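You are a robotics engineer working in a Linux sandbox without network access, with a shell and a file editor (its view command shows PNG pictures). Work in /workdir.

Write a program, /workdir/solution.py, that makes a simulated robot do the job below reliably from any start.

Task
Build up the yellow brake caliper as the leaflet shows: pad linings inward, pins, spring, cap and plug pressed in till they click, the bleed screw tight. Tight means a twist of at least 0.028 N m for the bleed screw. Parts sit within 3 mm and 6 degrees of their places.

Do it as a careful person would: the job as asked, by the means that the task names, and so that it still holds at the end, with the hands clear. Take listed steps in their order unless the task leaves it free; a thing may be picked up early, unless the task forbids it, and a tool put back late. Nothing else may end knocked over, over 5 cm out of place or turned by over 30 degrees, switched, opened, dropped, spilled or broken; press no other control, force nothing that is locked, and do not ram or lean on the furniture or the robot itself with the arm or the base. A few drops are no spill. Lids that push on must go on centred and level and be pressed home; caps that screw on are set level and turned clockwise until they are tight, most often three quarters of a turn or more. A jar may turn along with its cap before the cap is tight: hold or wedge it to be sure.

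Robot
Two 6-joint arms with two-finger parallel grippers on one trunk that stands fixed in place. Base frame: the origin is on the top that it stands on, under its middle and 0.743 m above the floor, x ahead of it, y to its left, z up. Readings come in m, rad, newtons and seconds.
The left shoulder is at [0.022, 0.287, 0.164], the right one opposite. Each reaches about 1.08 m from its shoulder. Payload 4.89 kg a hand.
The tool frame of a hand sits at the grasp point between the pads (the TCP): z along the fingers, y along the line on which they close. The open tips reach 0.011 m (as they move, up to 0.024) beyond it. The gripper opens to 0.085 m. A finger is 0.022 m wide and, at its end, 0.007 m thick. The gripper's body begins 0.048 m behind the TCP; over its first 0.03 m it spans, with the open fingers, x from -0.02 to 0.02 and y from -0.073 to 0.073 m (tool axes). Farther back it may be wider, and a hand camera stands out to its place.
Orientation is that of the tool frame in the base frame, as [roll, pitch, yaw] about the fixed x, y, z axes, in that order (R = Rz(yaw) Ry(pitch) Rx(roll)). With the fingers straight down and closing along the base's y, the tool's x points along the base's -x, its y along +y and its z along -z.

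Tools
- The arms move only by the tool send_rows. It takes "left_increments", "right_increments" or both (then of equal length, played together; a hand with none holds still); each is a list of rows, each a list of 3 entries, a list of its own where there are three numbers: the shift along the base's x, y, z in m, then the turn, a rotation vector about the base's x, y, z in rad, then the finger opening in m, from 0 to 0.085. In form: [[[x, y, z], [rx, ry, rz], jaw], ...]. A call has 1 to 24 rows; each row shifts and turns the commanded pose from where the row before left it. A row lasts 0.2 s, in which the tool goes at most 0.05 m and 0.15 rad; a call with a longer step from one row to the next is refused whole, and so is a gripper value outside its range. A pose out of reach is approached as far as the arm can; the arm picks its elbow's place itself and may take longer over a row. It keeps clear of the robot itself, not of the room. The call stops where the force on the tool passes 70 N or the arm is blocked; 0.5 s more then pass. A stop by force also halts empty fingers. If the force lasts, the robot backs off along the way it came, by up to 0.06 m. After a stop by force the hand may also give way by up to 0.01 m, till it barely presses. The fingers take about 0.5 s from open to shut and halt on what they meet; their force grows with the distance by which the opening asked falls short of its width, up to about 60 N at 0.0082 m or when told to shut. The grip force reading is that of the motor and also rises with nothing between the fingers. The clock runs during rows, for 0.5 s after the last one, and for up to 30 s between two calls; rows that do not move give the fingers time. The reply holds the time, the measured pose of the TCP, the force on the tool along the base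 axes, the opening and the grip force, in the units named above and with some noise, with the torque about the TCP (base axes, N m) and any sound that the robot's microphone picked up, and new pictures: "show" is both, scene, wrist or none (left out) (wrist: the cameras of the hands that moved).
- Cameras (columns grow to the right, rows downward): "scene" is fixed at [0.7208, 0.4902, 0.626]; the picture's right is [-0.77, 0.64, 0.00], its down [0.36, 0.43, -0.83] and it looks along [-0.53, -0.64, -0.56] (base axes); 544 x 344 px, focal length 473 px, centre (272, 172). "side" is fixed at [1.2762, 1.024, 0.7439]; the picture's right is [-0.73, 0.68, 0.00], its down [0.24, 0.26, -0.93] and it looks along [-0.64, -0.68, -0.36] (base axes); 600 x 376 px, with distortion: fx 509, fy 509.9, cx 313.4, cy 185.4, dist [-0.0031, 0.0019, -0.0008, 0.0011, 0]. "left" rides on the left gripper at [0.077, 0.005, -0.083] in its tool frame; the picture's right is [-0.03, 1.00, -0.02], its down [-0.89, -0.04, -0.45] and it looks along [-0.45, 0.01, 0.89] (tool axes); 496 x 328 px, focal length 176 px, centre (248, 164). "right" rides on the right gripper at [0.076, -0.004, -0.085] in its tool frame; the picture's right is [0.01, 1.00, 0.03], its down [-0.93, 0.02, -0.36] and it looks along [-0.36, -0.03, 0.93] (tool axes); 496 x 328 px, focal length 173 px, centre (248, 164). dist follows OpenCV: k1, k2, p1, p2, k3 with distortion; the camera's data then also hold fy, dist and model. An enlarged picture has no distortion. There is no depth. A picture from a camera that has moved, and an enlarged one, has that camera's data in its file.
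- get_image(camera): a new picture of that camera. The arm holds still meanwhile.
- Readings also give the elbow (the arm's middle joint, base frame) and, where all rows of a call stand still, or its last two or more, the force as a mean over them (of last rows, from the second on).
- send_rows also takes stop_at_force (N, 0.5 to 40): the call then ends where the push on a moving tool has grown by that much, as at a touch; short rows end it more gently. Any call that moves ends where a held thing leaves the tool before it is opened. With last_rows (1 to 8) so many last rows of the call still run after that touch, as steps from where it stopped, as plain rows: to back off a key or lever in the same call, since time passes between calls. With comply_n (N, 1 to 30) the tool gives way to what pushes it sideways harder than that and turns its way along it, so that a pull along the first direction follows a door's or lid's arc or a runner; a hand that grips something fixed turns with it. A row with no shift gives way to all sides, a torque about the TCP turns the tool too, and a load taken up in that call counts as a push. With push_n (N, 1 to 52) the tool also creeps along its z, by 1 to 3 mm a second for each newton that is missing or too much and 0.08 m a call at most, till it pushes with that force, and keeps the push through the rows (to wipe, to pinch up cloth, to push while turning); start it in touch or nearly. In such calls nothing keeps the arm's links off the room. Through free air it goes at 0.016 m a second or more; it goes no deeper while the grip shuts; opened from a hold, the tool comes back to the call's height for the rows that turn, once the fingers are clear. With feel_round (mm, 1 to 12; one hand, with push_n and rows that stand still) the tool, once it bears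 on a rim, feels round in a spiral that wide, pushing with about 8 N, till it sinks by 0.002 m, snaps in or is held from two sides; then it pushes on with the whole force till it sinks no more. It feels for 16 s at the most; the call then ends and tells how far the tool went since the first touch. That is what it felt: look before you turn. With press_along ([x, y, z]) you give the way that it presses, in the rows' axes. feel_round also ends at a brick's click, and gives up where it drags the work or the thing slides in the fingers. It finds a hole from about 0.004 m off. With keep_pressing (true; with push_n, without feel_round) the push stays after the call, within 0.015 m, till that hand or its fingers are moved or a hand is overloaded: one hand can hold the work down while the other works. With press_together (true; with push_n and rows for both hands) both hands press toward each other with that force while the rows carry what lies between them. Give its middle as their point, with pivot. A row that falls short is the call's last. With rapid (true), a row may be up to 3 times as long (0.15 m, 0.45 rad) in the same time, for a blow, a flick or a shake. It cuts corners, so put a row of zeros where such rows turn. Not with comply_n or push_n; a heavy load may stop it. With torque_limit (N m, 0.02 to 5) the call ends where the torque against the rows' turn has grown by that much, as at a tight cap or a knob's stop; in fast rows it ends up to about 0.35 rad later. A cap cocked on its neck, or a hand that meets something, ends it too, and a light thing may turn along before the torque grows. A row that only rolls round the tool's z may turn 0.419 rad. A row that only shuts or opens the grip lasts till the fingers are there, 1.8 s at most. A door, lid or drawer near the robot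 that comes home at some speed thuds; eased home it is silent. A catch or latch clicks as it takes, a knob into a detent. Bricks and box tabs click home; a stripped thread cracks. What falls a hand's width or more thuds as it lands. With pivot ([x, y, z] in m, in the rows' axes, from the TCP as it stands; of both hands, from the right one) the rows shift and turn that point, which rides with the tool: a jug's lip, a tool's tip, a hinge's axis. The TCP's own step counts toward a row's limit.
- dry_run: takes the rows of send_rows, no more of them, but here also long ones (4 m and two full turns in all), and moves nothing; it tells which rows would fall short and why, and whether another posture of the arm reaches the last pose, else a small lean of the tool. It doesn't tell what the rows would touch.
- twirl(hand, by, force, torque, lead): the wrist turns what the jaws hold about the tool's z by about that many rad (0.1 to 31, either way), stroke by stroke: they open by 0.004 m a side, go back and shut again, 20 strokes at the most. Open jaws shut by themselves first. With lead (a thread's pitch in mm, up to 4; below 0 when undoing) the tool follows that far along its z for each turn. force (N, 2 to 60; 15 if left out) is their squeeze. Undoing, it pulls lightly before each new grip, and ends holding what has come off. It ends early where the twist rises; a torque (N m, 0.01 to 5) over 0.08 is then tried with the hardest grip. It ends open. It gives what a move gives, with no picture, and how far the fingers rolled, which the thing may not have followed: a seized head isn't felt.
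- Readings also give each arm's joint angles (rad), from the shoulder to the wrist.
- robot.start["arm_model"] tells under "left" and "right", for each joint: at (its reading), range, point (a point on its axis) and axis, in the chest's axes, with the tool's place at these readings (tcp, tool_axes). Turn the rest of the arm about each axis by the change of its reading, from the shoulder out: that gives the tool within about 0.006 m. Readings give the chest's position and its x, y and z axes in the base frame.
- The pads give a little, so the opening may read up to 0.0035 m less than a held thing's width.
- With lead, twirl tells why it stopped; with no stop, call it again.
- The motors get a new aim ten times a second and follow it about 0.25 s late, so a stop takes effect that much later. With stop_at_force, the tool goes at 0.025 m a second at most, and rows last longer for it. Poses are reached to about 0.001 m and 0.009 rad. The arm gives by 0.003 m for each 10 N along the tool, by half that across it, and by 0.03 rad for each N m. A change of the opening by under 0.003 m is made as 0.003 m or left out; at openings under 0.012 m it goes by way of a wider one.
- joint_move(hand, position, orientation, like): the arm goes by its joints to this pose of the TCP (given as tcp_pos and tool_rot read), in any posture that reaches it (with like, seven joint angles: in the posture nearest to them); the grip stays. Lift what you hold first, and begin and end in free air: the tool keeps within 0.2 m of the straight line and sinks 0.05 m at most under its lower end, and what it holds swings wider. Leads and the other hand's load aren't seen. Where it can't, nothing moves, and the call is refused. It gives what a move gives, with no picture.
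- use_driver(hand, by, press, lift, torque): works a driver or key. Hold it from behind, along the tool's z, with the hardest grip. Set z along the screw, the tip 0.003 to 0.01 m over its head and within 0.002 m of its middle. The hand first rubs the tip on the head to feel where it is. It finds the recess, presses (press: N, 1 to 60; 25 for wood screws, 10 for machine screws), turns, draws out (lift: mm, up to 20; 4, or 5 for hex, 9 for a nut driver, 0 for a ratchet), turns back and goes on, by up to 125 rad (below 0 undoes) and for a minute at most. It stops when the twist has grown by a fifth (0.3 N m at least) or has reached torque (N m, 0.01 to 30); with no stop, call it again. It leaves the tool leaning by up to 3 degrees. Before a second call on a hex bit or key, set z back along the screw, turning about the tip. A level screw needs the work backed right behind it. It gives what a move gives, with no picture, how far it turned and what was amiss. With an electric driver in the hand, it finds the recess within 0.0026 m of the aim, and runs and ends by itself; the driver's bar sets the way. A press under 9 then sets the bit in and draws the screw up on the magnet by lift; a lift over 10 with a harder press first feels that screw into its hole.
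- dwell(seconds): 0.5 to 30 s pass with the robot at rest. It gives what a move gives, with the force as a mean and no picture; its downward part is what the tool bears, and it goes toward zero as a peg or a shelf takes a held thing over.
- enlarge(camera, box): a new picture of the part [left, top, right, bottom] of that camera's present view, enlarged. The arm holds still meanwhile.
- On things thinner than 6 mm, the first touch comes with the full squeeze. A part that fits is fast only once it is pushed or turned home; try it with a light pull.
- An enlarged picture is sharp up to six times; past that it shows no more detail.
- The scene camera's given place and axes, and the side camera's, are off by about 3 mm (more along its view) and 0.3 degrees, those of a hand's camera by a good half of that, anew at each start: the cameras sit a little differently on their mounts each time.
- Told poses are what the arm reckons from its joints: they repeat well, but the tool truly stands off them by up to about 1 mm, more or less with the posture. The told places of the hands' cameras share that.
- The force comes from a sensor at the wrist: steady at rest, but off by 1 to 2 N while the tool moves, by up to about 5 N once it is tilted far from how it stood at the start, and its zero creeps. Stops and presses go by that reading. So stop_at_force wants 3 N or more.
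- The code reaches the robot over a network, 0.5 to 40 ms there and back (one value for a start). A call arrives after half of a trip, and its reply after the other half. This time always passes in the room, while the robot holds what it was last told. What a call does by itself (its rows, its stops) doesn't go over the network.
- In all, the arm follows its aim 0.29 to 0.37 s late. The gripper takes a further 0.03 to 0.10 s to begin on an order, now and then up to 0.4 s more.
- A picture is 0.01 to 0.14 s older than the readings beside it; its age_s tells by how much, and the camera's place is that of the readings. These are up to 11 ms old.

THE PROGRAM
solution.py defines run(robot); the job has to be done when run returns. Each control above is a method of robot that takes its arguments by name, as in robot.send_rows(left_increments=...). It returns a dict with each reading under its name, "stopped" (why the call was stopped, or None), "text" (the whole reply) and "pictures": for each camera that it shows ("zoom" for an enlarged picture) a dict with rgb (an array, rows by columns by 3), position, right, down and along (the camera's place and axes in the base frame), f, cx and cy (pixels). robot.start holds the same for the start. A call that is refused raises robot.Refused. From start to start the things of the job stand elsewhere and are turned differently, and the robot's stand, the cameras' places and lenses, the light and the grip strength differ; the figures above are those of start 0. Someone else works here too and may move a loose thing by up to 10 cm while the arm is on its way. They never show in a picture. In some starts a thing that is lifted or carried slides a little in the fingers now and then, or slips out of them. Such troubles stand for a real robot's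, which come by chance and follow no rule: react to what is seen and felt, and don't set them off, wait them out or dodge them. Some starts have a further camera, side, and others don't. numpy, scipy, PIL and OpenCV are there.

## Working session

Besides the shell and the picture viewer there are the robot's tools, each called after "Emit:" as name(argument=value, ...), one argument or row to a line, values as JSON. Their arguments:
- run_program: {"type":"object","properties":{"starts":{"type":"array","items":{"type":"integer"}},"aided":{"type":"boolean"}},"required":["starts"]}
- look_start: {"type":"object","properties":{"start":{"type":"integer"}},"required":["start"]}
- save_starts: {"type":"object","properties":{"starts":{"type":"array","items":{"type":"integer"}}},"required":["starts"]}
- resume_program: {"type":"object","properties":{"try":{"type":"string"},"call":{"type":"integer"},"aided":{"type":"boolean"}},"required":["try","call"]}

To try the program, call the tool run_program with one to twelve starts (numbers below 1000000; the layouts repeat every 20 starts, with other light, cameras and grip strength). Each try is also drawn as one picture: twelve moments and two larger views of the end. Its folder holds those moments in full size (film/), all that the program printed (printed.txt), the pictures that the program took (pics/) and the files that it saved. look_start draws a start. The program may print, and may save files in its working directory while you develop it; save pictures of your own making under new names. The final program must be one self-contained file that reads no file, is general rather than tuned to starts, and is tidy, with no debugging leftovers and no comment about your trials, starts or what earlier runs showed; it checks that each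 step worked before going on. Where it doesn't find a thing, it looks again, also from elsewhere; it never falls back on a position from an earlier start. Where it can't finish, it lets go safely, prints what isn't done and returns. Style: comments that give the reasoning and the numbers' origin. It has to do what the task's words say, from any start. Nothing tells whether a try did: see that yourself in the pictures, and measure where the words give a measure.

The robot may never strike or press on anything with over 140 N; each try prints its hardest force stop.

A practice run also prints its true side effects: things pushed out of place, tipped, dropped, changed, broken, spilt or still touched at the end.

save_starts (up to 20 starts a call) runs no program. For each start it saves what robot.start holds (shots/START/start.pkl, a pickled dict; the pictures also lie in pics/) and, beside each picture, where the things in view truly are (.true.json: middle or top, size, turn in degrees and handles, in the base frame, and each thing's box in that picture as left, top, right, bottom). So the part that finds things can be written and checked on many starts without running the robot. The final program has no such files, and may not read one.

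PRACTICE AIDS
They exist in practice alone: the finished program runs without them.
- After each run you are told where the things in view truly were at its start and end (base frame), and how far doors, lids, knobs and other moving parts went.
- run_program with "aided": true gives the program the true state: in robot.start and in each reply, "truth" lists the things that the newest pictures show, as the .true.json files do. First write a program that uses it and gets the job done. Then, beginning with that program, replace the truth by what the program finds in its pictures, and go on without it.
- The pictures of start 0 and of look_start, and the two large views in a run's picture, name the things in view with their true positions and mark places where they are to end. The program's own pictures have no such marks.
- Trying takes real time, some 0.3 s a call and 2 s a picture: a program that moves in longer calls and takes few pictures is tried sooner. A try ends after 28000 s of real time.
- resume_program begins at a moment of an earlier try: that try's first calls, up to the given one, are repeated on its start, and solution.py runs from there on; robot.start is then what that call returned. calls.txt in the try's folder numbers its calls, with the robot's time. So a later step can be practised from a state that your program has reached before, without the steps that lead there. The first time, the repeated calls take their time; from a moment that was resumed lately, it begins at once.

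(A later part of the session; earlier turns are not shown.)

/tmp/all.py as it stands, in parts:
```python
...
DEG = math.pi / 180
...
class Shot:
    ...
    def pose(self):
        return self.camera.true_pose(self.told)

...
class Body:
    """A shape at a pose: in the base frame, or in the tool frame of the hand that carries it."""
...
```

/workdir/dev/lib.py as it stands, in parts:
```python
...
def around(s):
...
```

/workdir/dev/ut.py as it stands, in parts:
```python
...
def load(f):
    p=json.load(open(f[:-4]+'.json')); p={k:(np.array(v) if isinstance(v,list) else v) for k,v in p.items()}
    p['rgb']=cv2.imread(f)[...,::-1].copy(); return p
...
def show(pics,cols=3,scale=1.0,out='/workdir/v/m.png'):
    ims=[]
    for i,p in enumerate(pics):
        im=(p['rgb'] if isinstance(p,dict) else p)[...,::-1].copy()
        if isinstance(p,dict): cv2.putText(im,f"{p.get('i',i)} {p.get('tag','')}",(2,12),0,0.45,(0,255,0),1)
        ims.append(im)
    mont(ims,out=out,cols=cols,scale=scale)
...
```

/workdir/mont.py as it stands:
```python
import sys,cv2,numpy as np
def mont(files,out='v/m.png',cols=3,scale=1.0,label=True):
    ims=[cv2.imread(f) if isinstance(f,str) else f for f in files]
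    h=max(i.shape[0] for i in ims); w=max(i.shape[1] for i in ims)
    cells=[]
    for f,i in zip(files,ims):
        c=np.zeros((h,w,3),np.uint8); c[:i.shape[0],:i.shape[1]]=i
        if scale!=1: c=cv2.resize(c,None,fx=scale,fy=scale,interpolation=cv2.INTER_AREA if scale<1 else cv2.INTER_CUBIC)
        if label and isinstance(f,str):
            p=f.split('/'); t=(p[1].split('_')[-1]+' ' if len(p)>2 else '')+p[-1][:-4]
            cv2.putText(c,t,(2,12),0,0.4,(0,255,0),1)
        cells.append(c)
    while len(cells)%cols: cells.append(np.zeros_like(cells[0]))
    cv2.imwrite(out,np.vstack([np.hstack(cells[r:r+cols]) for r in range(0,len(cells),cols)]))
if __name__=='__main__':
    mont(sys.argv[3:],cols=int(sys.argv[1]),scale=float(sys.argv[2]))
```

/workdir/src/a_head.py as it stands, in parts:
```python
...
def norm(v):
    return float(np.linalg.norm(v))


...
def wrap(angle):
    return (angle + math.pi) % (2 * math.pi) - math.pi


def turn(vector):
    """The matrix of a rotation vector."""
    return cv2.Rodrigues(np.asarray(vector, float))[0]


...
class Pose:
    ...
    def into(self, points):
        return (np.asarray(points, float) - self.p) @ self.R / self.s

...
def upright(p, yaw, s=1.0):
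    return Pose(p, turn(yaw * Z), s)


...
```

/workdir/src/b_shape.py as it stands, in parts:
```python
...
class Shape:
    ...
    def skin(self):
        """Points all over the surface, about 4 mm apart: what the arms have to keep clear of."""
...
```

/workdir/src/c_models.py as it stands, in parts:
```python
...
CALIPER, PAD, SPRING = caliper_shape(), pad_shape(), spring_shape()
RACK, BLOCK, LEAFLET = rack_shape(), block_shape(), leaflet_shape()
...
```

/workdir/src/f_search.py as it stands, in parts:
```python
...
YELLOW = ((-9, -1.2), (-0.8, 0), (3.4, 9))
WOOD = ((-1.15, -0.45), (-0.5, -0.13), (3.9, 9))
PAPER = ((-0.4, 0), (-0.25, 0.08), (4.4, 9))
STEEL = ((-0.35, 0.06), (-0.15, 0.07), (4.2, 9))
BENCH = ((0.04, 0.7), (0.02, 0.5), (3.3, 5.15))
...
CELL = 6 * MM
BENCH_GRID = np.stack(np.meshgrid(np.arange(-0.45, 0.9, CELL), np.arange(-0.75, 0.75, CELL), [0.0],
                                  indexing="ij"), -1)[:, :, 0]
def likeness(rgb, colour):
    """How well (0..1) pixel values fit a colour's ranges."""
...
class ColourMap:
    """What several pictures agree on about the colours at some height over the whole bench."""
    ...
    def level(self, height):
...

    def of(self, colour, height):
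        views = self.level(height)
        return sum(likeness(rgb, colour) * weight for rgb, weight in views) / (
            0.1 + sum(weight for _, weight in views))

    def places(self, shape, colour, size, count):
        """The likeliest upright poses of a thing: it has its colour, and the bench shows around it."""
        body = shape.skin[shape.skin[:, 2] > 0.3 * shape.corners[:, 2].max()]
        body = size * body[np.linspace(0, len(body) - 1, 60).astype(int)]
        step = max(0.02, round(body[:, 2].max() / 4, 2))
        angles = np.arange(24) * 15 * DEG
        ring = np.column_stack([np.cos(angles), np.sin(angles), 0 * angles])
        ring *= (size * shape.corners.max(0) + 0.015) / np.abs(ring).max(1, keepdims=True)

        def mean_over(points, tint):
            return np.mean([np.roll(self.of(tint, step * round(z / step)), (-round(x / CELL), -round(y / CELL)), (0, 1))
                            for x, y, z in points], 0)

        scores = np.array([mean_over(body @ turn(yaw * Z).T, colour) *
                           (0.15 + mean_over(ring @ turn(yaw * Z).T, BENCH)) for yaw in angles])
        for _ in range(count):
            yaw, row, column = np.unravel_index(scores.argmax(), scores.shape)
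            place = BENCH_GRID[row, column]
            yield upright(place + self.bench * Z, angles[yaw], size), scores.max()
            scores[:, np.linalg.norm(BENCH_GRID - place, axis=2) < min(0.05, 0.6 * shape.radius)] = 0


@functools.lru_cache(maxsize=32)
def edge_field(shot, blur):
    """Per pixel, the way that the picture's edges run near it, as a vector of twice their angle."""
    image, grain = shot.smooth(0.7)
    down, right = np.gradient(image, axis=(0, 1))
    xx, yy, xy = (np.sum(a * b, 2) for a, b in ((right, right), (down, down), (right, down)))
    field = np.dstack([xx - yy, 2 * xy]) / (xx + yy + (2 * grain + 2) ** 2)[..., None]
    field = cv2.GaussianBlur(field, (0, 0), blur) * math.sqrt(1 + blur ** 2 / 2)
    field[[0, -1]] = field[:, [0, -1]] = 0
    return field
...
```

```bash
cd /workdir && cat dev/lib.py dev/t4.py dev/ut.py; cat dev/mech.py | head -150
```

```text
from ut import *
import os
src=''.join(open(f'/workdir/src/{f}').read() for f in sorted(os.listdir('/workdir/src')) if f.endswith('.py'))
exec(compile(src,'/tmp/all.py','exec')); open('/tmp/all.py','w').write(src)
A=np.array
def around(s):
    L=pickle.load(open(f'/workdir/data/around{s}.pkl','rb'))
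    st=pickle.load(open(f'/workdir/shots/{s}/start.pkl','rb'))
    for c,p in st['pictures'].items(): L.append({**p,'cam':c,'tag':'start','read':st})
    cams={p['cam']:Camera(p['cam'],p) for p in L if p['tag']=='full'}
    S=[]
    for p in L:
        c=p['cam']; r=p['read']
        sh=Shot(cams[c],p,r)
        sh.tag=p['tag']; sh.read=r; S.append(sh)
    T={}
    for p in L:
        for t in p.get('truth') or []: T[(t['name'],tuple(t['centre']))]=t
    for f in glob.glob(f'/workdir/shots/{s}/pics/*.true.json'):
        for t in json.load(open(f))['things']: T[(t['name'],tuple(t['centre']))]=t
    return S,list(T.values())
def crop(sh,pt,half,out=400,bodies=(),txt=''):
    c=sh.project(A(pt,float)); r=half*sh.f/sh.pose.into(pt)[2]; k=out/2/r
    M=A([[k,0,out/2-k*c[0]],[0,k,out/2-k*c[1]]])
    im=cv2.warpAffine(sh.rgb,M,(out,out),flags=cv2.INTER_CUBIC).clip(0,255).astype(np.uint8)
    for b in bodies:
        for u,v in outline(b,sh,bodies,3/k)[1]*k+M[:,2]:
            if 0<=u<out-1 and 0<=v<out-1: im[int(round(v)),int(round(u))]=(0,255,0)
    cv2.putText(im,txt,(2,out-6),0,0.45,(255,0,255),1)
    return im
def best(S,pt,n=3,b=30):
    pt=A(pt,float); o=sorted([s for s in S if s.inside(s.project(pt),b)],key=lambda s:-s.f/norm(s.pose.p-pt)); R={}
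    for s in o: R.setdefault(s.camera.name,s)
    return list(R.values())[:n]
from lib import *
import time
for s in map(int,sys.argv[1:]):
    S,T=around(s); t0=time.time()
    W=[x for x in S if x.tag in('start','full') and x.camera.name!='side']
    cm=ColourMap(W,-0.004); out=f'{s:2d} '
    for name,shape,col,size in (('caliper',CALIPER,YELLOW,1),('leaflet',LEAFLET,PAPER,1.05),('small parts block',BLOCK,WOOD,1),('pad rack',RACK,WOOD,1),('pad spring',SPRING,STEEL,1)):
        C=list(cm.places(shape,col,size,6)); t=[t for t in T if t['name']==name]
        if t:
            d=[norm(p.p[:2]-t[0]['centre'][:2]) for p,_ in C]; k=int(np.argmin(d))
            m=1 if name=='leaflet' else 2
            out+=f'| {name[-6:]} #{k} {d[k]*1000:3.0f}mm {wrap(m*(C[k][0].yaw-t[0]["yaw"]*DEG))/m/DEG:4.0f} {C[k][1]:.2f}/{C[k+1 if k==0 else 0][1]:.2f} '
        else: out+=f'| {name[:6]} {C[0][0].p[:2].round(2)} {C[0][0].yaw/DEG:.0f} {C[0][1]:.2f}/{C[1][1]:.2f} '
    print(out,round(time.time()-t0,1),flush=True)
import numpy as np, cv2, pickle, json, glob, sys
sys.path.insert(0,'/workdir')
from mont import mont
np.set_printoptions(precision=4, suppress=True, linewidth=200)
def load(f):
    p=json.load(open(f[:-4]+'.json')); p={k:(np.array(v) if isinstance(v,list) else v) for k,v in p.items()}
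    p['rgb']=cv2.imread(f)[...,::-1].copy(); return p
def ray(p,u,v):
    d=p['along']+p['right']*(u-p['cx'])/p['f']+p['down']*(v-p['cy'])/p['f']; return d/np.linalg.norm(d)
def hit(p,u,v,z):
    d=ray(p,u,v); return p['position']+d*(z-p['position'][2])/d[2]
def lastrun(n=1): return sorted(glob.glob('/workdir/runs/*'),key=lambda d:int(d.split('/')[-1].split('_')[0]))[-n]
def show(pics,cols=3,scale=1.0,out='/workdir/v/m.png'):
    ims=[]
    for i,p in enumerate(pics):
        im=(p['rgb'] if isinstance(p,dict) else p)[...,::-1].copy()
        if isinstance(p,dict): cv2.putText(im,f"{p.get('i',i)} {p.get('tag','')}",(2,12),0,0.45,(0,255,0),1)
        ims.append(im)
    mont(ims,out=out,cols=cols,scale=scale)
def log(d=None):
    L=pickle.load(open((d or lastrun())+'/log.pkl','rb'))
    for i,p in enumerate(L): p['i']=i
    return L
class B2(Bot):
    def setup(s):
        s.cams={}
        for h in HANDS:
            s.cam(h); s.cams[h]=Camera(h,s.r.get_image(camera=h)['pictures'][h])
    def tool(s,h): return Pose(s.pos(h),s.rot(h))
    def shot(s,h,pt,z,tag=''):
        p=s.zoom(h,pt,z,tag); return Shot(s.cams[h],p,s.tool(h),s.last[h+'_finger_gap'])
    def note(s,sh,bodies):
        im=np.clip(sh.rgb,0,255).astype(np.uint8).copy()
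        for b in bodies:
            for u,v in outline(b,sh,bodies)[1]: im[int(round(v)),int(round(u))]=(255,0,255)
        s.log[-1]['ov']=im; s.log[-1]['err']=sh.camera.error.copy()
    def place(s,h,p,R,off=ZERO,tol=0.0005):
        s.move(h,A(p)-R@off,R)
        for i in range(8):
            e=A(p)-s.tool(h).out(off)
            if norm(e)<tol: break
            s.rows(h,[(e*0.6,ZERO,s.jaw[h])])
        print('  placed',i,(e*1000).round(1))
    def rel(s,h,d,n=1,**k): return s.rows(h,[(A(d)/n,ZERO,s.jaw[h])]*n,**k)
    def tr(s,name):
        r=s.r.get_image(camera='scene')
        for t in r['truth']:
            if name in t['name']: print('  TRUE',{k:v for k,v in t.items() if k not in('box','size')})
    def s2(s,h,tag):
        l=s.last
        print(tag,(s.pos(h)*1000).round(1),'F',l.get(h+'_mean force',l[h+'_contact_force']),'T',l[h+'_torque'],'gap',l[h+'_finger_gap'],l[h+'_gripper_force'],'STOP' if l['stopped'] else '',{k:v for k,v in l.items() if not k.startswith(('left_','right_','chest')) and 'joints allow' not in k and not k.startswith('stopped') and k not in('clock','text','stopped','pictures','truth','arm_model')} or '')
def pp(tag,b): print(tag,(b.pose.p*1000).round(1),(Rot.from_matrix(b.pose.R).as_euler('xyz')/DEG).round(1),round(b.pose.s,4),'match',round(b.match,2),b.points)
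def calib(b,h,yaws):
    cal=Body(CALIPER,upright([0.468,-0.153,-0.0045],91*DEG)); shots=[]
    for yaw,d in yaws:
        R=pointing_down(yaw*DEG); b.move(h,cal.pose.p+0.2*Z+R@[d,0,0],R,0.085); b.grip(h,0.085)
        shots.append(b.shot(h,cal.pose.p+0.06*Z,2.0))
    shots.append(b.shot(h,b.pos(h),2.3))
    fit(cal,shots,doubt(0.01,0.01,0.002,0.1,0.03),[0.005,0.004,0.003,0.002,0.001,0.0006],calibrate=True); pp('cal',cal); print(b.cams[h].error); b.note(shots[-1],[cal,shots[-1].fingers()])
    return cal
RS=[0.003,0.002,0.001,0.0006]
```

```bash
cd /workdir && cat dev/base.py dev/kin.py; cat dev/e9.py dev/e10.py dev/e12.py | cut -c1-260; python -c "
import pickle
s=pickle.load(open('shots/2/start.pkl','rb'))
for k,v in s.items():
    if k not in('pictures','text','arm_model'): print(k,v)
print(s['pictures']['left'].keys())
"; cat shots/2/pics/000_scene.true.json | head -c 1500
```

```text
import numpy as np, cv2, pickle, math, time
from scipy.spatial.transform import Rotation as Rot
np.set_printoptions(precision=4, suppress=True, linewidth=200)
A=np.array
def Rz(a): return Rot.from_rotvec([0,0,a]).as_matrix()
def down(yaw, tilt=0.0):
    # tool x points along yaw; tilt>0 leans the fingers toward tool +x
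    c,s=math.cos(yaw),math.sin(yaw)
    R=np.array([[c,s,0],[s,-c,0],[0,0,-1.]])
    return R@Rot.from_rotvec([0,tilt,0]).as_matrix()
class Bot:
    def __init__(s,robot):
        s.r=robot; s.last=robot.start; s.jaw={h:min(0.085,robot.start[h+'_finger_gap']) for h in('left','right')}; s.log=[]
    def upd(s,r):
        if 'left_tcp_pos' in r: s.last=r
        return r
    def pos(s,h): return A(s.last[h+'_tcp_pos'])
    def rot(s,h): return Rot.from_euler('xyz',s.last[h+'_tool_rot']).as_matrix()
    def rows(s,h,rows,**k):
        rows=[[list(map(float,a)),list(map(float,b)),float(j)] for a,b,j in rows]
        s.jaw[h]=rows[-1][2]
        return s.upd(s.r.send_rows(**{h+'_increments':rows},**k))
    def move(s,h,p,R=None,jaw=None,step=0.04,fine=False,**k):
        jaw=s.jaw[h] if jaw is None else jaw
        R=s.rot(h) if R is None else R
        d=A(p)-s.pos(h); w=Rot.from_matrix(R@s.rot(h).T).as_rotvec()
        n=max(1,int(np.ceil(max(np.linalg.norm(d)/step,np.linalg.norm(w)/0.14))))
        rows=[(d/n,w/n,jaw)]*n
        for i in range(0,n,24):
            r=s.rows(h,rows[i:i+24],**k)
            if r['stopped']: print('STOP',r['stopped']); return r
        if fine: return s.move(h,p,R,jaw)
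        return r
    def grip(s,h,j,n=1): return s.rows(h,[((0,0,0),(0,0,0),j)]*n)
    def st(s,h,tag=''):
        l=s.last
        print(tag,'t',l['clock'],'p',s.pos(h),'rot',l[h+'_tool_rot'],'F',l[h+'_contact_force'],'T',l[h+'_torque'],'gap',l[h+'_finger_gap'],'gf',l[h+'_gripper_force'],'stop',l['stopped'],{k:v for k,v in l.items() if not k.startswith(('left','right','chest')) and k not in('clock','text','stopped','pictures','truth','arm_model')})
    def cam(s,h):
        if not hasattr(s,'mount'): s.mount={}
        if h not in s.mount:
            p=s.r.get_image(camera=h)['pictures'][h]
            R=s.rot(h); C=np.stack([p['right'],p['down'],p['along']],1)
            s.mount[h]=(R.T@(p['position']-s.pos(h)),R.T@C,p['f'])
        t,C,f=s.mount[h]; R=s.rot(h)
        return s.pos(h)+R@t,R@C,f
    def pic(s,h,tag=''):
        r=s.r.get_image(camera=h); p=r['pictures'][h]; s.keep(h,p,tag,r); return p
    def keep(s,h,p,tag,r):
        q=dict(p); q['tag']=tag; q['cam']=h; q['read']={k:v for k,v in s.last.items() if k not in('pictures','text','truth')}; q['truth']=r.get('truth')
        s.log.append(q)
    def zoom(s,h,pt,z,tag=''):
        if h in('left','right'): c,C,f=s.cam(h); W,H,cx,cy=496,328,248,164
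        else:
            p=s.r.start['pictures'].get(h) if h in s.r.start.get('pictures',{}) else s.r.get_image(camera=h)['pictures'][h]
            c=p['position']; C=np.stack([p['right'],p['down'],p['along']],1); f=p['f']; H,W=p['rgb'].shape[:2]; cx,cy=p['cx'],p['cy']
        q=C.T@(A(pt)-c); u=cx+f*q[0]/q[2]; v=cy+f*q[1]/q[2]
        w,hh=W/z/2,H/z/2
        u=np.clip(u,w,W-w); v=np.clip(v,hh,H-hh)
        r=s.r.enlarge(camera=h,box=[float(u-w),float(v-hh),float(u+w),float(v+hh)]); p=r['pictures']['zoom']; s.keep(h,p,tag,r); return p
    def save(s): pickle.dump(s.log,open('log.pkl','wb'))
def fk(hand,q):
    j0,j1,j3,j4,j5,j6=q
    a=A([math.cos(j0),math.sin(j0),0]); l=A([-a[1],a[0],0]); z=A([0,0,1.])
    d=lambda t:math.sin(t)*a+math.cos(t)*z
    th=j1+j3-j4+math.pi/2; e=d(th); n=d(th+math.pi/2)
    w=A([0.06,-0.42,0.164])+0.425*d(j1)+0.392*d(j1+j3)+0.134*l+0.1*e
    tz=math.sin(j5)*n+math.cos(j5)*l
    tx=-e*math.cos(j6)+np.cross(tz,-e)*math.sin(j6)
    M=A([1,-1,1]) if hand=='left' else 1
    p=(w+0.242*tz)*M; tx=tx*M; tz=tz*M
    return p,np.stack([tx,np.cross(tz,tx),tz],1)
def joints(b,h): return np.delete(b.last[h+'_joint angles'],2)
def jmove(b,goals):
    q0={h:joints(b,h) for h in goals}
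    n=int(np.ceil(max(abs(A(goals[h])-q0[h]).max() for h in goals)/0.09))+1
    rows={}
    for h in goals:
        P=[fk(h,q0[h]+(A(goals[h])-q0[h])*t) for t in np.linspace(0,1,n+1)]
        rows[h]=[[list(map(float,P[i+1][0]-P[i][0])),list(map(float,Rot.from_matrix(P[i+1][1]@P[i][1].T).as_rotvec())),b.jaw[h]] for i in range(n)]
    for i in range(0,n,24):
        r=b.upd(b.r.send_rows(**{h+'_increments':rows[h][i:i+24] for h in goals}))
        if r['stopped']: print('STOP',r['stopped'])
def run(robot):
    b=B2(robot); b.setup(); h='left'
    b.move('right',[0.4,-0.45,0.35]); b.move(h,[0.52,0.1,0.33])
    cal=calib(b,h,[(80,0),(150,-0.06),(250,0)])
    block=Body(BLOCK,upright([0.519,0.0962,-0.0045],124.5*DEG))
    screw=Body(SCREW,block.pose@upright(MM*A([24,42.7,38.6]),(55-124.5)*DEG))
    R=pointing_down(175*DEG)
    at=lambda:screw.pose.p+(0.0243-0.018)*Z
    b.move(h,at()+0.16*Z,R,0.025); b.move(h,at()+0.03*Z,R,0.025)
    sh=b.shot(h,screw.pose.p-0.01*Z,6); fit(screw,[sh],doubt(0.003,0.0003,0,0.2),RS,[block]); pp('screw',screw); b.note(sh,[screw,block])
    R=pointing_down(screw.pose.yaw+120*DEG)
    b.place(h,at(),R); b.grip(h,0.0); b.s2(h,'gripped')
    held=Body(SCREW,b.tool(h).inverse()@screw.pose,h); pp('exp',held)
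    b.rel(h,0.03*Z,3); b.s2(h,'lift'); b.rel(h,0.11*Z,3)
    seat=lambda:cal.pose.out(MM*A([BOSS_X,BOSS_Y,BOSS_TOP]))
    R=pointing_down(150*DEG); tip=A([0,0,-SCREW_LENGTH*MM])
    b.move(h,seat()+0.07*Z,R); b.place(h,seat()+0.012*Z,R,held.pose.out(tip),0.002)
    sh=b.shot(h,seat()+0.02*Z,5)
    fit(held,[sh],A([0.003,0.0005,0.001,0.02,0.05,0.02,0]),RS); pp('held',held)
    fit(cal,[sh],doubt(0.001,0.0003,0,0.005),RS[1:],[held]); pp('cal',cal); b.note(sh,[held,cal])
    b.place(h,seat()+0.003*Z,R,held.pose.out(tip))
    dep=lambda:(b.tool(h).out(held.pose.out(tip))-seat())[2]*1000
    for i in range(10):
        r=b.rel(h,-0.002*Z,1); b.s2(h,'in %.1f'%dep())
        if r['stopped'] or r[h+'_contact_force'][2]>4: break
    for by,tq in [(28,0.045),(12,0.045),(3,0.045),(3,0.06),(3,0.08),(3,0.12),(3,0.2)]:
        r=b.upd(robot.twirl(hand=h,by=by,force=20,torque=tq,lead=1.0)); b.s2(h,'tw %.1f'%dep())
        print(tq,[l for l in r['text'].split('\n') if not l.startswith(('left_','right','chest','clock'))])
    b.jaw[h]=r[h+'_finger_gap']
    b.rel(h,0.04*Z,4)
    screw.pose=upright(seat()+0.021*Z,0)
    sh=b.shot(h,seat()+0.01*Z,6); fit(screw,[sh],doubt(0.0002,0.003,0,0.5),RS,[cal]); pp('screw',Body(PIN,cal.pose.inverse()@screw.pose)); b.note(sh,[screw,cal])
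    b.tr('bleed')
    for name,shape,p,deep,length,goal in (('plug',PLUG,block.pose.out(MM*A([71.75,42.7,32.1])),0.0095,PLUG_LENGTH,cal.pose.out(MM*A([-BOSS_X,BOSS_Y,BOSS_TOP]))),('cap',CAP,[0.506,0.131,0.028],0.009,CAP_LENGTH,screw.pose.p)):
        b.rel(h,0.04*Z,2)
        part=Body(shape,upright(p,0)); R=pointing_down(150*DEG)
        at=lambda:part.pose.p+(0.0243-deep)*Z
        b.move(h,at()+0.16*Z,R,0.028); b.move(h,at()+0.03*Z,R)
        sh=b.shot(h,part.pose.p-0.01*Z,6); fit(part,[sh],doubt(0.003,0.0003,0,0),RS,[block]); pp(name,part); b.note(sh,[part,block])
        b.place(h,at(),R); b.grip(h,0.0); b.s2(h,'gripped')
        held=Body(shape,b.tool(h).inverse()@part.pose,h); pp('exp',held)
        b.rel(h,0.03*Z,3); b.s2(h,'lift'); b.rel(h,0.13*Z,3)
        tip=A([0,0,-length*MM])
        b.move(h,goal+0.07*Z,R); b.place(h,goal+0.012*Z,R,held.pose.out(tip),0.002)
        b.zoom('scene',goal+0.02*Z,6); b.zoom('side',goal+0.02*Z,6)
        sh=b.shot(h,goal+0.02*Z,5)
        fit(held,[sh],A([0.003,0.0005,0.001,0.02,0.05,0,0]),RS); pp('held',held); b.note(sh,[held])
        b.place(h,goal+0.002*Z,R,held.pose.out(tip))
        dep=lambda:(b.tool(h).out(held.pose.out(tip))-goal)[2]*1000
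        for i in range(14):
            r=b.rel(h,-0.002*Z,1); b.s2(h,'in %.1f'%dep())
            if r['stopped'] or r[h+'_contact_force'][2]>25: break
        b.grip(h,0.028); b.rel(h,0.04*Z,4); b.tr(name); b.zoom('scene',goal,6); b.zoom(h,goal,6,'done')
    b.save()
def run(robot):
    b=B2(robot); b.setup(); h='left'
    b.move('right',[0.4,-0.45,0.35]); b.move(h,[0.52,0.1,0.33])
    cal=calib(b,h,[(80,0),(150,-0.06),(250,0)])
    block=Body(BLOCK,upright([0.519,0.0962,-0.0045],124.5*DEG))
    screw=Body(SCREW,block.pose@upright(MM*A([24,42.7,38.6]),(55-124.5)*DEG))
    R=pointing_down(175*DEG)
    at=lambda:screw.pose.p+(0.0243-0.018)*Z
    b.move(h,at()+0.16*Z,R,0.025); b.move(h,at()+0.03*Z,R,0.025)
    sh=b.shot(h,screw.pose.p-0.01*Z,6); fit(screw,[sh],doubt(0.003,0.0003,0,0.2),RS,[block]); pp('screw',screw); b.note(sh,[screw,block])
    R=pointing_down(screw.pose.yaw+120*DEG)
    b.place(h,at(),R); b.grip(h,0.0); b.s2(h,'gripped')
    held=Body(SCREW,b.tool(h).inverse()@screw.pose,h); pp('exp',held)
    b.rel(h,0.03*Z,3); b.s2(h,'lift'); b.rel(h,0.11*Z,3)
    seat=lambda:cal.pose.out(MM*A([BOSS_X,BOSS_Y,BOSS_TOP]))
    R=pointing_down(150*DEG); tip=A([0,0,-SCREW_LENGTH*MM])
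    b.move(h,seat()+0.07*Z,R); b.place(h,seat()+0.012*Z,R,held.pose.out(tip),0.002)
    sh=b.shot(h,seat()+0.02*Z,5)
    fit(held,[sh],A([0.003,0.0005,0.001,0.02,0.05,0.02,0]),RS); pp('held',held)
    fit(cal,[sh],doubt(0.001,0.0003,0,0.005),RS[1:],[held]); pp('cal',cal); b.note(sh,[held,cal])
    b.place(h,seat()+0.003*Z,R,held.pose.out(tip))
    dep=lambda:(b.tool(h).out(held.pose.out(tip))-seat())[2]*1000
    for i in range(10):
        r=b.rel(h,-0.002*Z,1); b.s2(h,'in %.1f'%dep())
        if r['stopped'] or r[h+'_contact_force'][2]>4: break
    for k in range(6):
        r=b.upd(robot.twirl(hand=h,by=31,force=30,torque=0.06,lead=1.0)); b.s2(h,'tw %.1f'%dep()); print(r['clock'],r[h+'_joint angles'][6],r['stopped'])
        if r['stopped']: break
    b.jaw[h]=r[h+'_finger_gap']
    screw.pose=upright(seat()+0.020*Z,b.tool(h).yaw)
    def see():
        sh=b.shot(h,seat()+0.01*Z,6); fit(screw,[sh],doubt(0.0002,0.003,0,0.5),RS,[cal]); pp('screw',Body(PIN,cal.pose.inverse()@screw.pose)); b.note(sh,[screw,cal])
    see()
    for tq in (0.06,0.08,0.1,0.15,0.2,0.3,0.5,1.0):
        r=b.upd(robot.twirl(hand=h,by=2,force=30,torque=tq,lead=1.0)); print(tq,r['fingers rolled'],r['stopped'],r.get('heard'),r['clock'],r[h+'_joint angles'][6]); see()
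    b.jaw[h]=r[h+'_finger_gap']
    b.rel(h,0.04*Z,4); b.tr('bleed')
    b.save()
def run(robot):
    b=B2(robot); b.setup(); h='right'
    R=pointing_down(0)
    q=joints(b,'left'); q[1]=-0.2; q[2]=0.8; q[3]=0.6; jmove(b,{'left':q}); b.move(h,[0.45,-0.28,0.35],pointing_down(270*DEG)); b.move(h,[0.2,-0.05,0.25],pointing_down(340*DEG),0.0); b.move(h,[0.09,0,0.16],R)
    def ok(p,R,jaw=0.009):
        r=robot.dry_run(right_increments=[[list(map(float,A(p)-b.pos(h))),list(map(float,turn_between(b.rot(h),R))),jaw]])
        return not any('fall short' in k for k in r),r
    for jaw in (0.009,0.02):
      for lean in (0,10,20,30):
        out=[]
        for y in (-0.05,-0.035,-0.02,0,0.02,0.035,0.05):
            RR=R@turn(-lean*DEG*Y); lo,hi=-0.05,0.09
            for i in range(6):
                m=(lo+hi)/2
                if ok(A([m,y,0.092])-RR@[0,0,0.0165],RR,jaw)[0]: hi=m
                else: lo=m
            out.append(round(hi*1000))
        print(jaw,lean,out)
    for z in (0.2,0.3,0.4,0.5):
        lo,hi=-0.1,0.09
        for i in range(7):
            m=(lo+hi)/2
            r=robot.dry_run(right_increments=[[[0,0,z-0.16],[0,0,0],0.0],[[m-0.09,0,0],[0,0,0],0.0]])
            if not any('fall short' in k for k in r): hi=m
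            else: lo=m; last=r
        print('z',z,round(hi*1000),[v for k,v in last.items() if 'fall short' in k][0][:150])
    for x in (0.07,0.05):
        b.move(h,[x,0,0.15],R)
        r=b.rel(h,-0.044*Z,12,stop_at_force=4); b.s2(h,'probe'); print(r['stopped'])
        b.zoom('side',b.pos(h),4); b.zoom('left',b.pos(h),6,'l')
        b.move(h,[x,0,0.15],R)
    b.move(h,[0.1,0,0.2],pointing_down(60*DEG))
    b.save()
stopped None
clock 0.0
left_tcp_pos [0.5538, 0.0897, 0.3294]
left_tool_rot [3.141, 0.0, 3.141]
left_contact_force [0.0, 0.0, 0.0]
left_torque [0.0, 0.0, 0.0]
left_finger_gap 0.0853
left_gripper_force 0.0
left_joint angles [0.363, 0.206, 0.0, 1.388, 1.593, 1.571, 0.363]
left_elbow [0.139, 0.3832, 0.5802]
right_tcp_pos [0.2926, -0.2554, 0.3065]
right_tool_rot [-3.141, 0.0, -3.142]
right_contact_force [0.0, 0.0, 0.0]
right_torque [0.0, 0.0, 0.0]
right_finger_gap 0.0853
right_gripper_force 0.0
right_joint angles [0.126, -0.599, 0.0, 2.084, 1.485, 1.571, 0.124]
right_elbow [-0.178, -0.4429, 0.515]
chest position [-0.0, -0.0, 0.1641]
chest axes [[1.0, 0.0003, 0.0], [-0.0003, 1.0, 0.0], [0.0, 0.0, 1.0]]
dict_keys(['position', 'right', 'down', 'along', 'f', 'cx', 'cy', 'age_s', 'rgb'])
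{"time_s": 0.0, "things": [{"name": "caliper pad", "centre": [0.452, -0.355, 0.044], "size": [0.072, 0.014, 0.071], "yaw": 127.0, "tilt": 0, "foot_top_z": [0.008, 0.08], "box": [139, 253, 160, 308]}, {"name": "caliper pad", "centre": [0.399, -0.395, 0.044], "size": [0.072, 0.014, 0.071], "yaw": 127.0, "tilt": 0, "foot_top_z": [0.008, 0.08], "box": [99, 253, 124, 307]}, {"name": "pad pin", "centre": [0.564, 0.041, 0.026], "size": [0.01, 0.01, 0.091], "yaw": 125.0, "tilt": 90, "foot_top_z": [0.021, 0.032], "box": [305, 204, 347, 209]}, {"name": "pad pin", "centre": [0.537, 0.08, 0.026], "size": [0.01, 0.01, 0.091], "yaw": 125.0, "tilt": 90, "foot_top_z": [0.021, 0.032], "box": [305, 192, 346, 197]}, {"name": "pad spring", "centre": [0.376, -0.259, 0.008], "size": [0.096, 0.021, 0.026], "yaw": 113.0, "tilt": 0, "foot_top_z": [-0.005, 0.021], "box": [153, 238, 181, 271]}, {"name": "bleed screw", "centre": [0.47, 0.092, 0.019], "size": [0.012, 0.01, 0.03], "yaw": 55.0, "tilt": 0, "foot_top_z": [0.003, 0.034], "box": [302, 179, 307, 188]}, {"name": "dust cap", "centre": [0.506, 0.131, 0.021], "size": [0.013, 0.013, 0.014], "yaw": 46.0, "tilt": 0, "foot_top_z": [0.014, 0.028], "box": [323, 179, 329, 186]}, {"name": "inlet plug", "centre": [0.443, 0.131, 0.016], "size": [0.017, 0.017, 0.023], "yaw": 153.0, "tilt": 0, "foot_top_z": [0.005, 0.027], "box": [301, 170, 308, 178]}, {"name": "small parts block", "centre": [0.519, 0.097, 0.011], "size": [0.2, 0.143, 0.032], "yaw": 125.0, "ti
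```

```bash
cd /workdir/dev && python -c "
from lib import *
ims=[]
for s in range(20):
    st=pickle.load(open(f'/workdir/shots/{s}/start.pkl','rb'))
    ims.append({'rgb':np.asarray(st['pictures']['scene']['rgb']).astype(np.uint8),'i':s})
show(ims,4,0.85)
"
```

```text
(no output)
```

View /workdir/v/m.png

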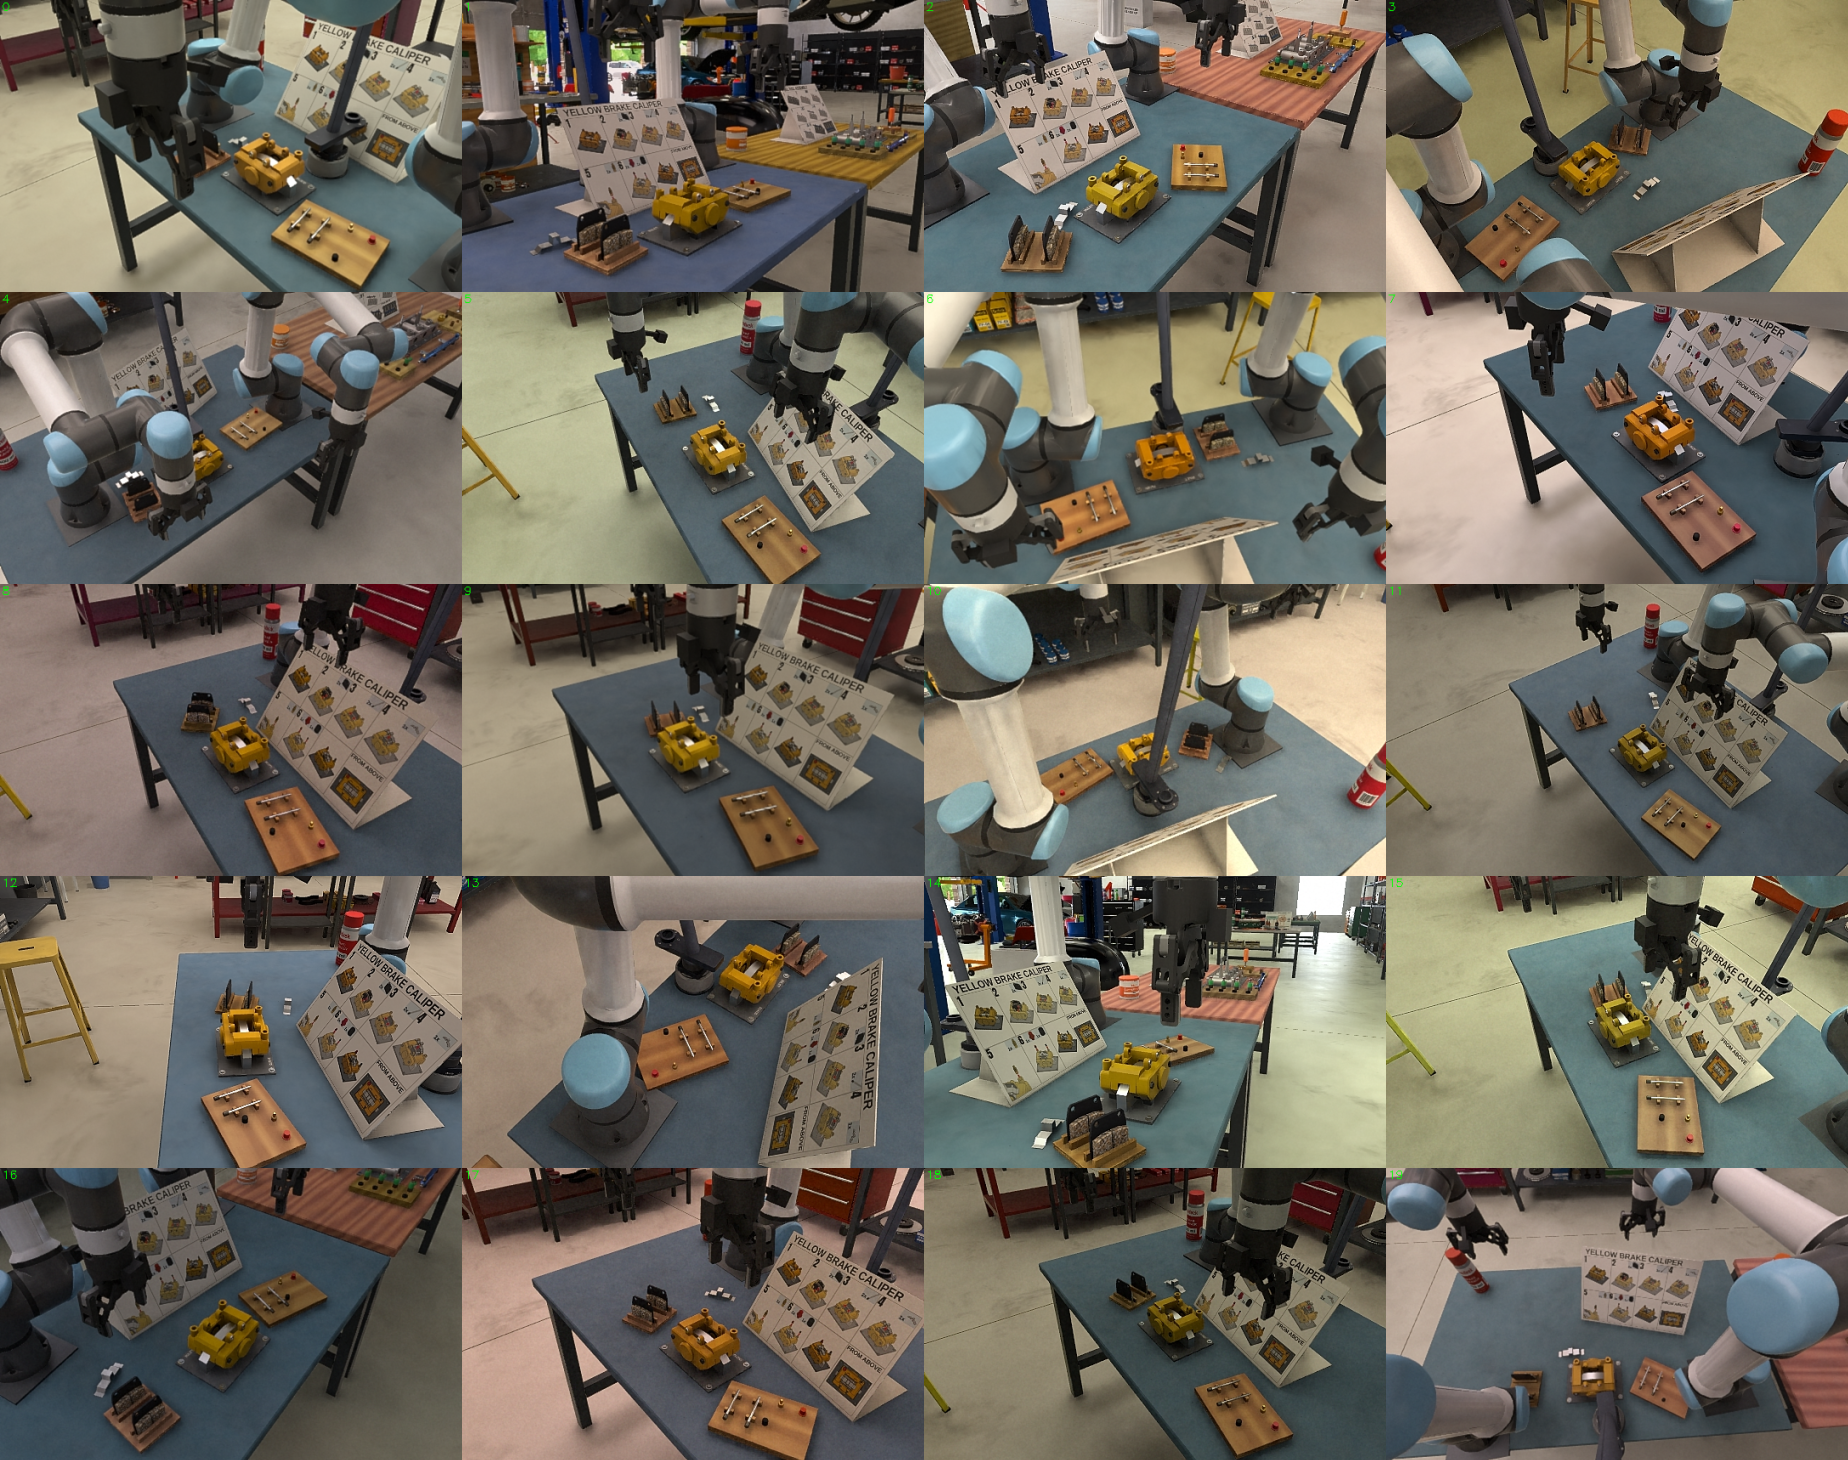

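```bash
cd /workdir && python - <<'E'
import re
p='src/f_search.py'; s=open(p).read()
a=s.index('    def of(self, colour, height):'); b=s.index('@functools.lru_cache(maxsize=32)')
s=s[:a]+'''    def of(self, colour, height):
        """The share of the views that show this colour. For the bare bench one view is enough,
        since a thing beside it may stand in the way of the others."""
        views = self.level(height)
        if colour == BENCH:
            return np.max([likeness(rgb, colour) * (2 * weight).clip(0, 1) for rgb, weight in views], 0)
        return sum(likeness(rgb, colour) * weight for rgb, weight in views) / (
            0.1 + sum(weight for _, weight in views))

    def places(self, shape, colour, size, known=()):
        """Upright poses of a thing, the likeliest first: it has its colour, the bench shows around
        it, and no known thing stands there."""
        body = shape.skin[shape.skin[:, 2] > 0.3 * shape.corners[:, 2].max()]
        body = size * body[np.linspace(0, len(body) - 1, 60).astype(int)]
        step = max(0.02, round(body[:, 2].max() / 4, 2))
        angles = np.arange(24) * 15 * DEG
        ring = np.column_stack([np.cos(angles), np.sin(angles), 0 * angles])
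        ring *= (size * shape.corners.max(0) + 0.015) / np.abs(ring).max(1, keepdims=True)

        def mean_over(points, tint):
            return np.mean([np.roll(self.of(tint, step * round(z / step)), (-round(x / CELL), -round(y / CELL)), (0, 1))
                            for x, y, z in points], 0)

        scores = np.array([mean_over(body @ turn(yaw * Z).T, colour) *
                           mean_over(ring @ turn(yaw * Z).T, BENCH) for yaw in angles])
        for thing in known:
            local = thing.pose.into(BENCH_GRID)[..., :2]
            scores[:, np.all(np.abs(local) < thing.shape.corners[:, :2].max(0) + 0.01, 2)] = 0
        while True:
            yaw, row, column = np.unravel_index(scores.argmax(), scores.shape)
            place = BENCH_GRID[row, column]
            yield upright(place + self.bench * Z, angles[yaw], size), scores.max()
            scores[:, np.linalg.norm(BENCH_GRID - place, axis=2) < min(0.05, 0.6 * shape.radius)] = 0


'''+s[b:]
open(p,'w').write(s)
E
cat > dev/t4.py <<'E'
from lib import *
import time
for s in map(int,sys.argv[1:]):
    S,T=around(s); t0=time.time()
    W=[x for x in S if x.tag in('start','full','back') and x.camera.name!='side']
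    cm=ColourMap(W,-0.004); out=f'{s:2d} '; known=[]
    for name,shape,col,size in (('caliper',CALIPER,YELLOW,1),('leaflet',LEAFLET,PAPER,1.05),('small parts block',BLOCK,WOOD,1),('pad rack',RACK,WOOD,1),('pad spring',SPRING,STEEL,1)):
        C=list(itertools.islice(cm.places(shape,col,size,known),6)); t=[t for t in T if t['name']==name]
        k=0
        if t:
            d=[norm(p.p[:2]-t[0]['centre'][:2]) for p,_ in C]; k=int(np.argmin(d))
            m=1 if name=='leaflet' else 2
            out+=f'| {name[-6:]} #{k} {d[k]*1000:3.0f}mm {wrap(m*(C[k][0].yaw-t[0]["yaw"]*DEG))/m/DEG:4.0f} {C[k][1]:.2f}/{C[k+1 if k==0 else 0][1]:.2f} '
        else: out+=f'| {C[0][0].p[:2].round(2)} {C[0][0].yaw/DEG:.0f} {C[0][1]:.2f}/{C[1][1]:.2f} '
        known.append(Body(shape,C[k][0]))
    print(out,round(time.time()-t0,1),flush=True)
E
cd dev; (OMP_NUM_THREADS=1 python t4.py 0 1 2 3 4 5 6 7 8 9 > /tmp/a.txt &  OMP_NUM_THREADS=1 python t4.py 10 11 12 13 14 15 16 17 18 19 > /tmp/b.txt; wait); cat /tmp/a.txt /tmp/b.txt
```

```text
 0 | [ 0.16 -0.06] 90 0.43/0.32 | [-0.18 -0.26] -120 0.64/0.60 | [0.19 0.18] -75 0.69/0.53 | d rack #0   5mm   -4 0.47/0.36 | spring #0  10mm   -9 0.71/0.70  1.8
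 1 | [ 0.5  -0.05] -75 0.75/0.41 | eaflet #1 646mm  -96 0.64/0.65 |  block #0   6mm   -1 0.68/0.48 | d rack #0   7mm    5 0.54/0.30 | spring #5 227mm   63 0.60/0.71  1.3
 2 | [ 0.47 -0.14] -90 0.66/0.40 | eaflet #0  14mm    2 0.67/0.55 |  block #0   3mm   -5 0.78/0.57 | d rack #0   7mm   -7 0.61/0.34 | spring #0   2mm   -8 0.86/0.79  1.2
 3 | [0.13 0.05] 90 0.60/0.41 | eaflet #0  11mm   -2 0.32/0.30 | [ 0.14 -0.22] 105 0.68/0.54 | d rack #0   9mm   -8 0.40/0.37 | spring #0   8mm   -4 0.75/0.64  1.2
 4 | [ 0.13 -0.04] 90 0.63/0.44 | [-0.26  0.28] -45 0.54/0.50 | [0.1 0.2] -135 0.60/0.42 | d rack #2  20mm   -7 0.32/0.34 | spring #2   4mm   -1 0.61/0.71  1.3
 5 | [ 0.48 -0.13] 90 0.65/0.43 | eaflet #5  15mm   -2 0.58/0.72 |  block #0   6mm   -1 0.72/0.54 | d rack #0  11mm   -5 0.55/0.38 | spring #0  13mm    5 0.87/0.82  1.3
 6 | [ 0.14 -0.05] 90 0.70/0.43 | eaflet #0   4mm    0 0.68/0.62 |  block #0   7mm    8 0.58/0.39 | [0.08 0.14] -90 0.54/0.33 | spring #0   9mm    3 0.78/0.57  1.3
 7 | [ 0.34 -0.03] 120 0.75/0.38 | eaflet #4   5mm   10 0.61/0.70 |  block #0   2mm   -6 0.72/0.53 | d rack #0   3mm    4 0.70/0.35 | spring #0   1mm   -9 0.87/0.70  1.3
 8 | [ 0.49 -0.16] -90 0.77/0.47 | eaflet #4 100mm   36 0.53/0.61 |  block #0   5mm    1 0.83/0.56 | d rack #0   3mm   -4 0.49/0.33 | spring #5 576mm  -54 0.65/0.78  1.4
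 9 | [ 0.44 -0.16] 90 0.76/0.44 | [ 0.18 -0.04] 90 0.70/0.58 |  block #0   2mm    2 0.82/0.55 | d rack #0   4mm    4 0.67/0.34 | spring #0   6mm  -17 0.90/0.83  1.2
10 | [ 0.13 -0.05] 90 0.40/0.25 | [-0.16 -0.56] -15 0.58/0.55 |  block #0   4mm    4 0.64/0.45 | [ 0.13 -0.26] 45 0.40/0.29 | spring #4  25mm   22 0.60/0.68  1.7
11 | [ 0.49 -0.16] 75 0.73/0.37 | eaflet #1  13mm   -7 0.58/0.59 |  block #0   6mm   -5 0.77/0.55 | d rack #0   9mm    5 0.65/0.39 | spring #0   6mm    2 0.93/0.72  1.2
12 | [ 0.47 -0.08] -90 0.75/0.42 | eaflet #0   2mm    2 0.71/0.63 |  block #0   5mm    3 0.74/0.53 | d rack #0   1mm    8 0.66/0.38 | spring #0   6mm   -6 0.76/0.73  1.2
13 | [0.13 0.05] 90 0.73/0.44 | eaflet #0  14mm   -1 0.66/0.60 | [ 0.08 -0.22] -120 0.65/0.54 | d rack #0   1mm   -2 0.49/0.38 | spring #0   1mm   -2 0.79/0.74  1.2
14 | [ 0.46 -0.03] 90 0.73/0.44 | eaflet #0  17mm    1 0.69/0.61 |  block #0   2mm   -0 0.73/0.52 | d rack #0   5mm    9 0.56/0.30 | spring #0  12mm  -11 0.80/0.68  1.0
15 | [ 0.41 -0.12] -90 0.61/0.36 | eaflet #0  13mm    1 0.72/0.65 |  block #0   8mm    0 0.74/0.57 | d rack #0   4mm   -3 0.67/0.35 | spring #0   8mm    1 0.80/0.75  1.1
16 | [ 0.49 -0.15] 75 0.76/0.42 | eaflet #5   5mm    0 0.49/0.53 |  block #0   4mm   -2 0.80/0.56 | d rack #0   3mm   -1 0.61/0.35 | spring #0   6mm    3 0.87/0.70  1.2
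17 | [ 0.47 -0.1 ] -75 0.48/0.29 | eaflet #0  20mm    4 0.59/0.51 |  block #0   4mm   -1 0.73/0.56 | d rack #0   2mm    7 0.53/0.35 | spring #0   9mm   -6 0.83/0.68  1.2
18 | [ 0.5  -0.16] -105 0.71/0.42 | eaflet #0   7mm   -5 0.63/0.60 |  block #0   6mm    0 0.75/0.54 | d rack #0   2mm    6 0.52/0.30 | spring #0   5mm   -4 0.81/0.68  1.2
19 | [0.13 0.04] 90 0.56/0.37 | eaflet #0   4mm    5 0.80/0.57 | [ 0.07 -0.2 ] -120 0.69/0.56 | [0.16 0.28] -90 0.43/0.32 | spring #1   8mm    4 0.70/0.73  1.4
```

```bash
cd /workdir/dev && cat > t5.py <<'E'
from lib import *
ims=[]
for s in (0,1,3,4,8,10):
    S,T=around(s)
    W=[x for x in S if x.tag in('start','full','back') and x.camera.name!='side']
    cm=ColourMap(W,-0.004)
    v=cm.level(0)
    mean=sum(likeness(rgb,BENCH)*w for rgb,w in v)/(0.1+sum(w for _,w in v))
    a=np.dstack([cm.of(PAPER,0.18)*(1-cm.of(BENCH,0.18)),cm.of(PAPER,0.12)*(1-cm.of(BENCH,0.12)),mean])
    ims.append({'rgb':(a*255).astype(np.uint8),'i':s}); ims.append((np.dstack([cm.of(STEEL,0.02),cm.of(BENCH,0),cm.of(BENCH,0)])*255).astype(np.uint8))
show(ims,4,1.5)
E
python t5.py
```

```text
(no output)
```

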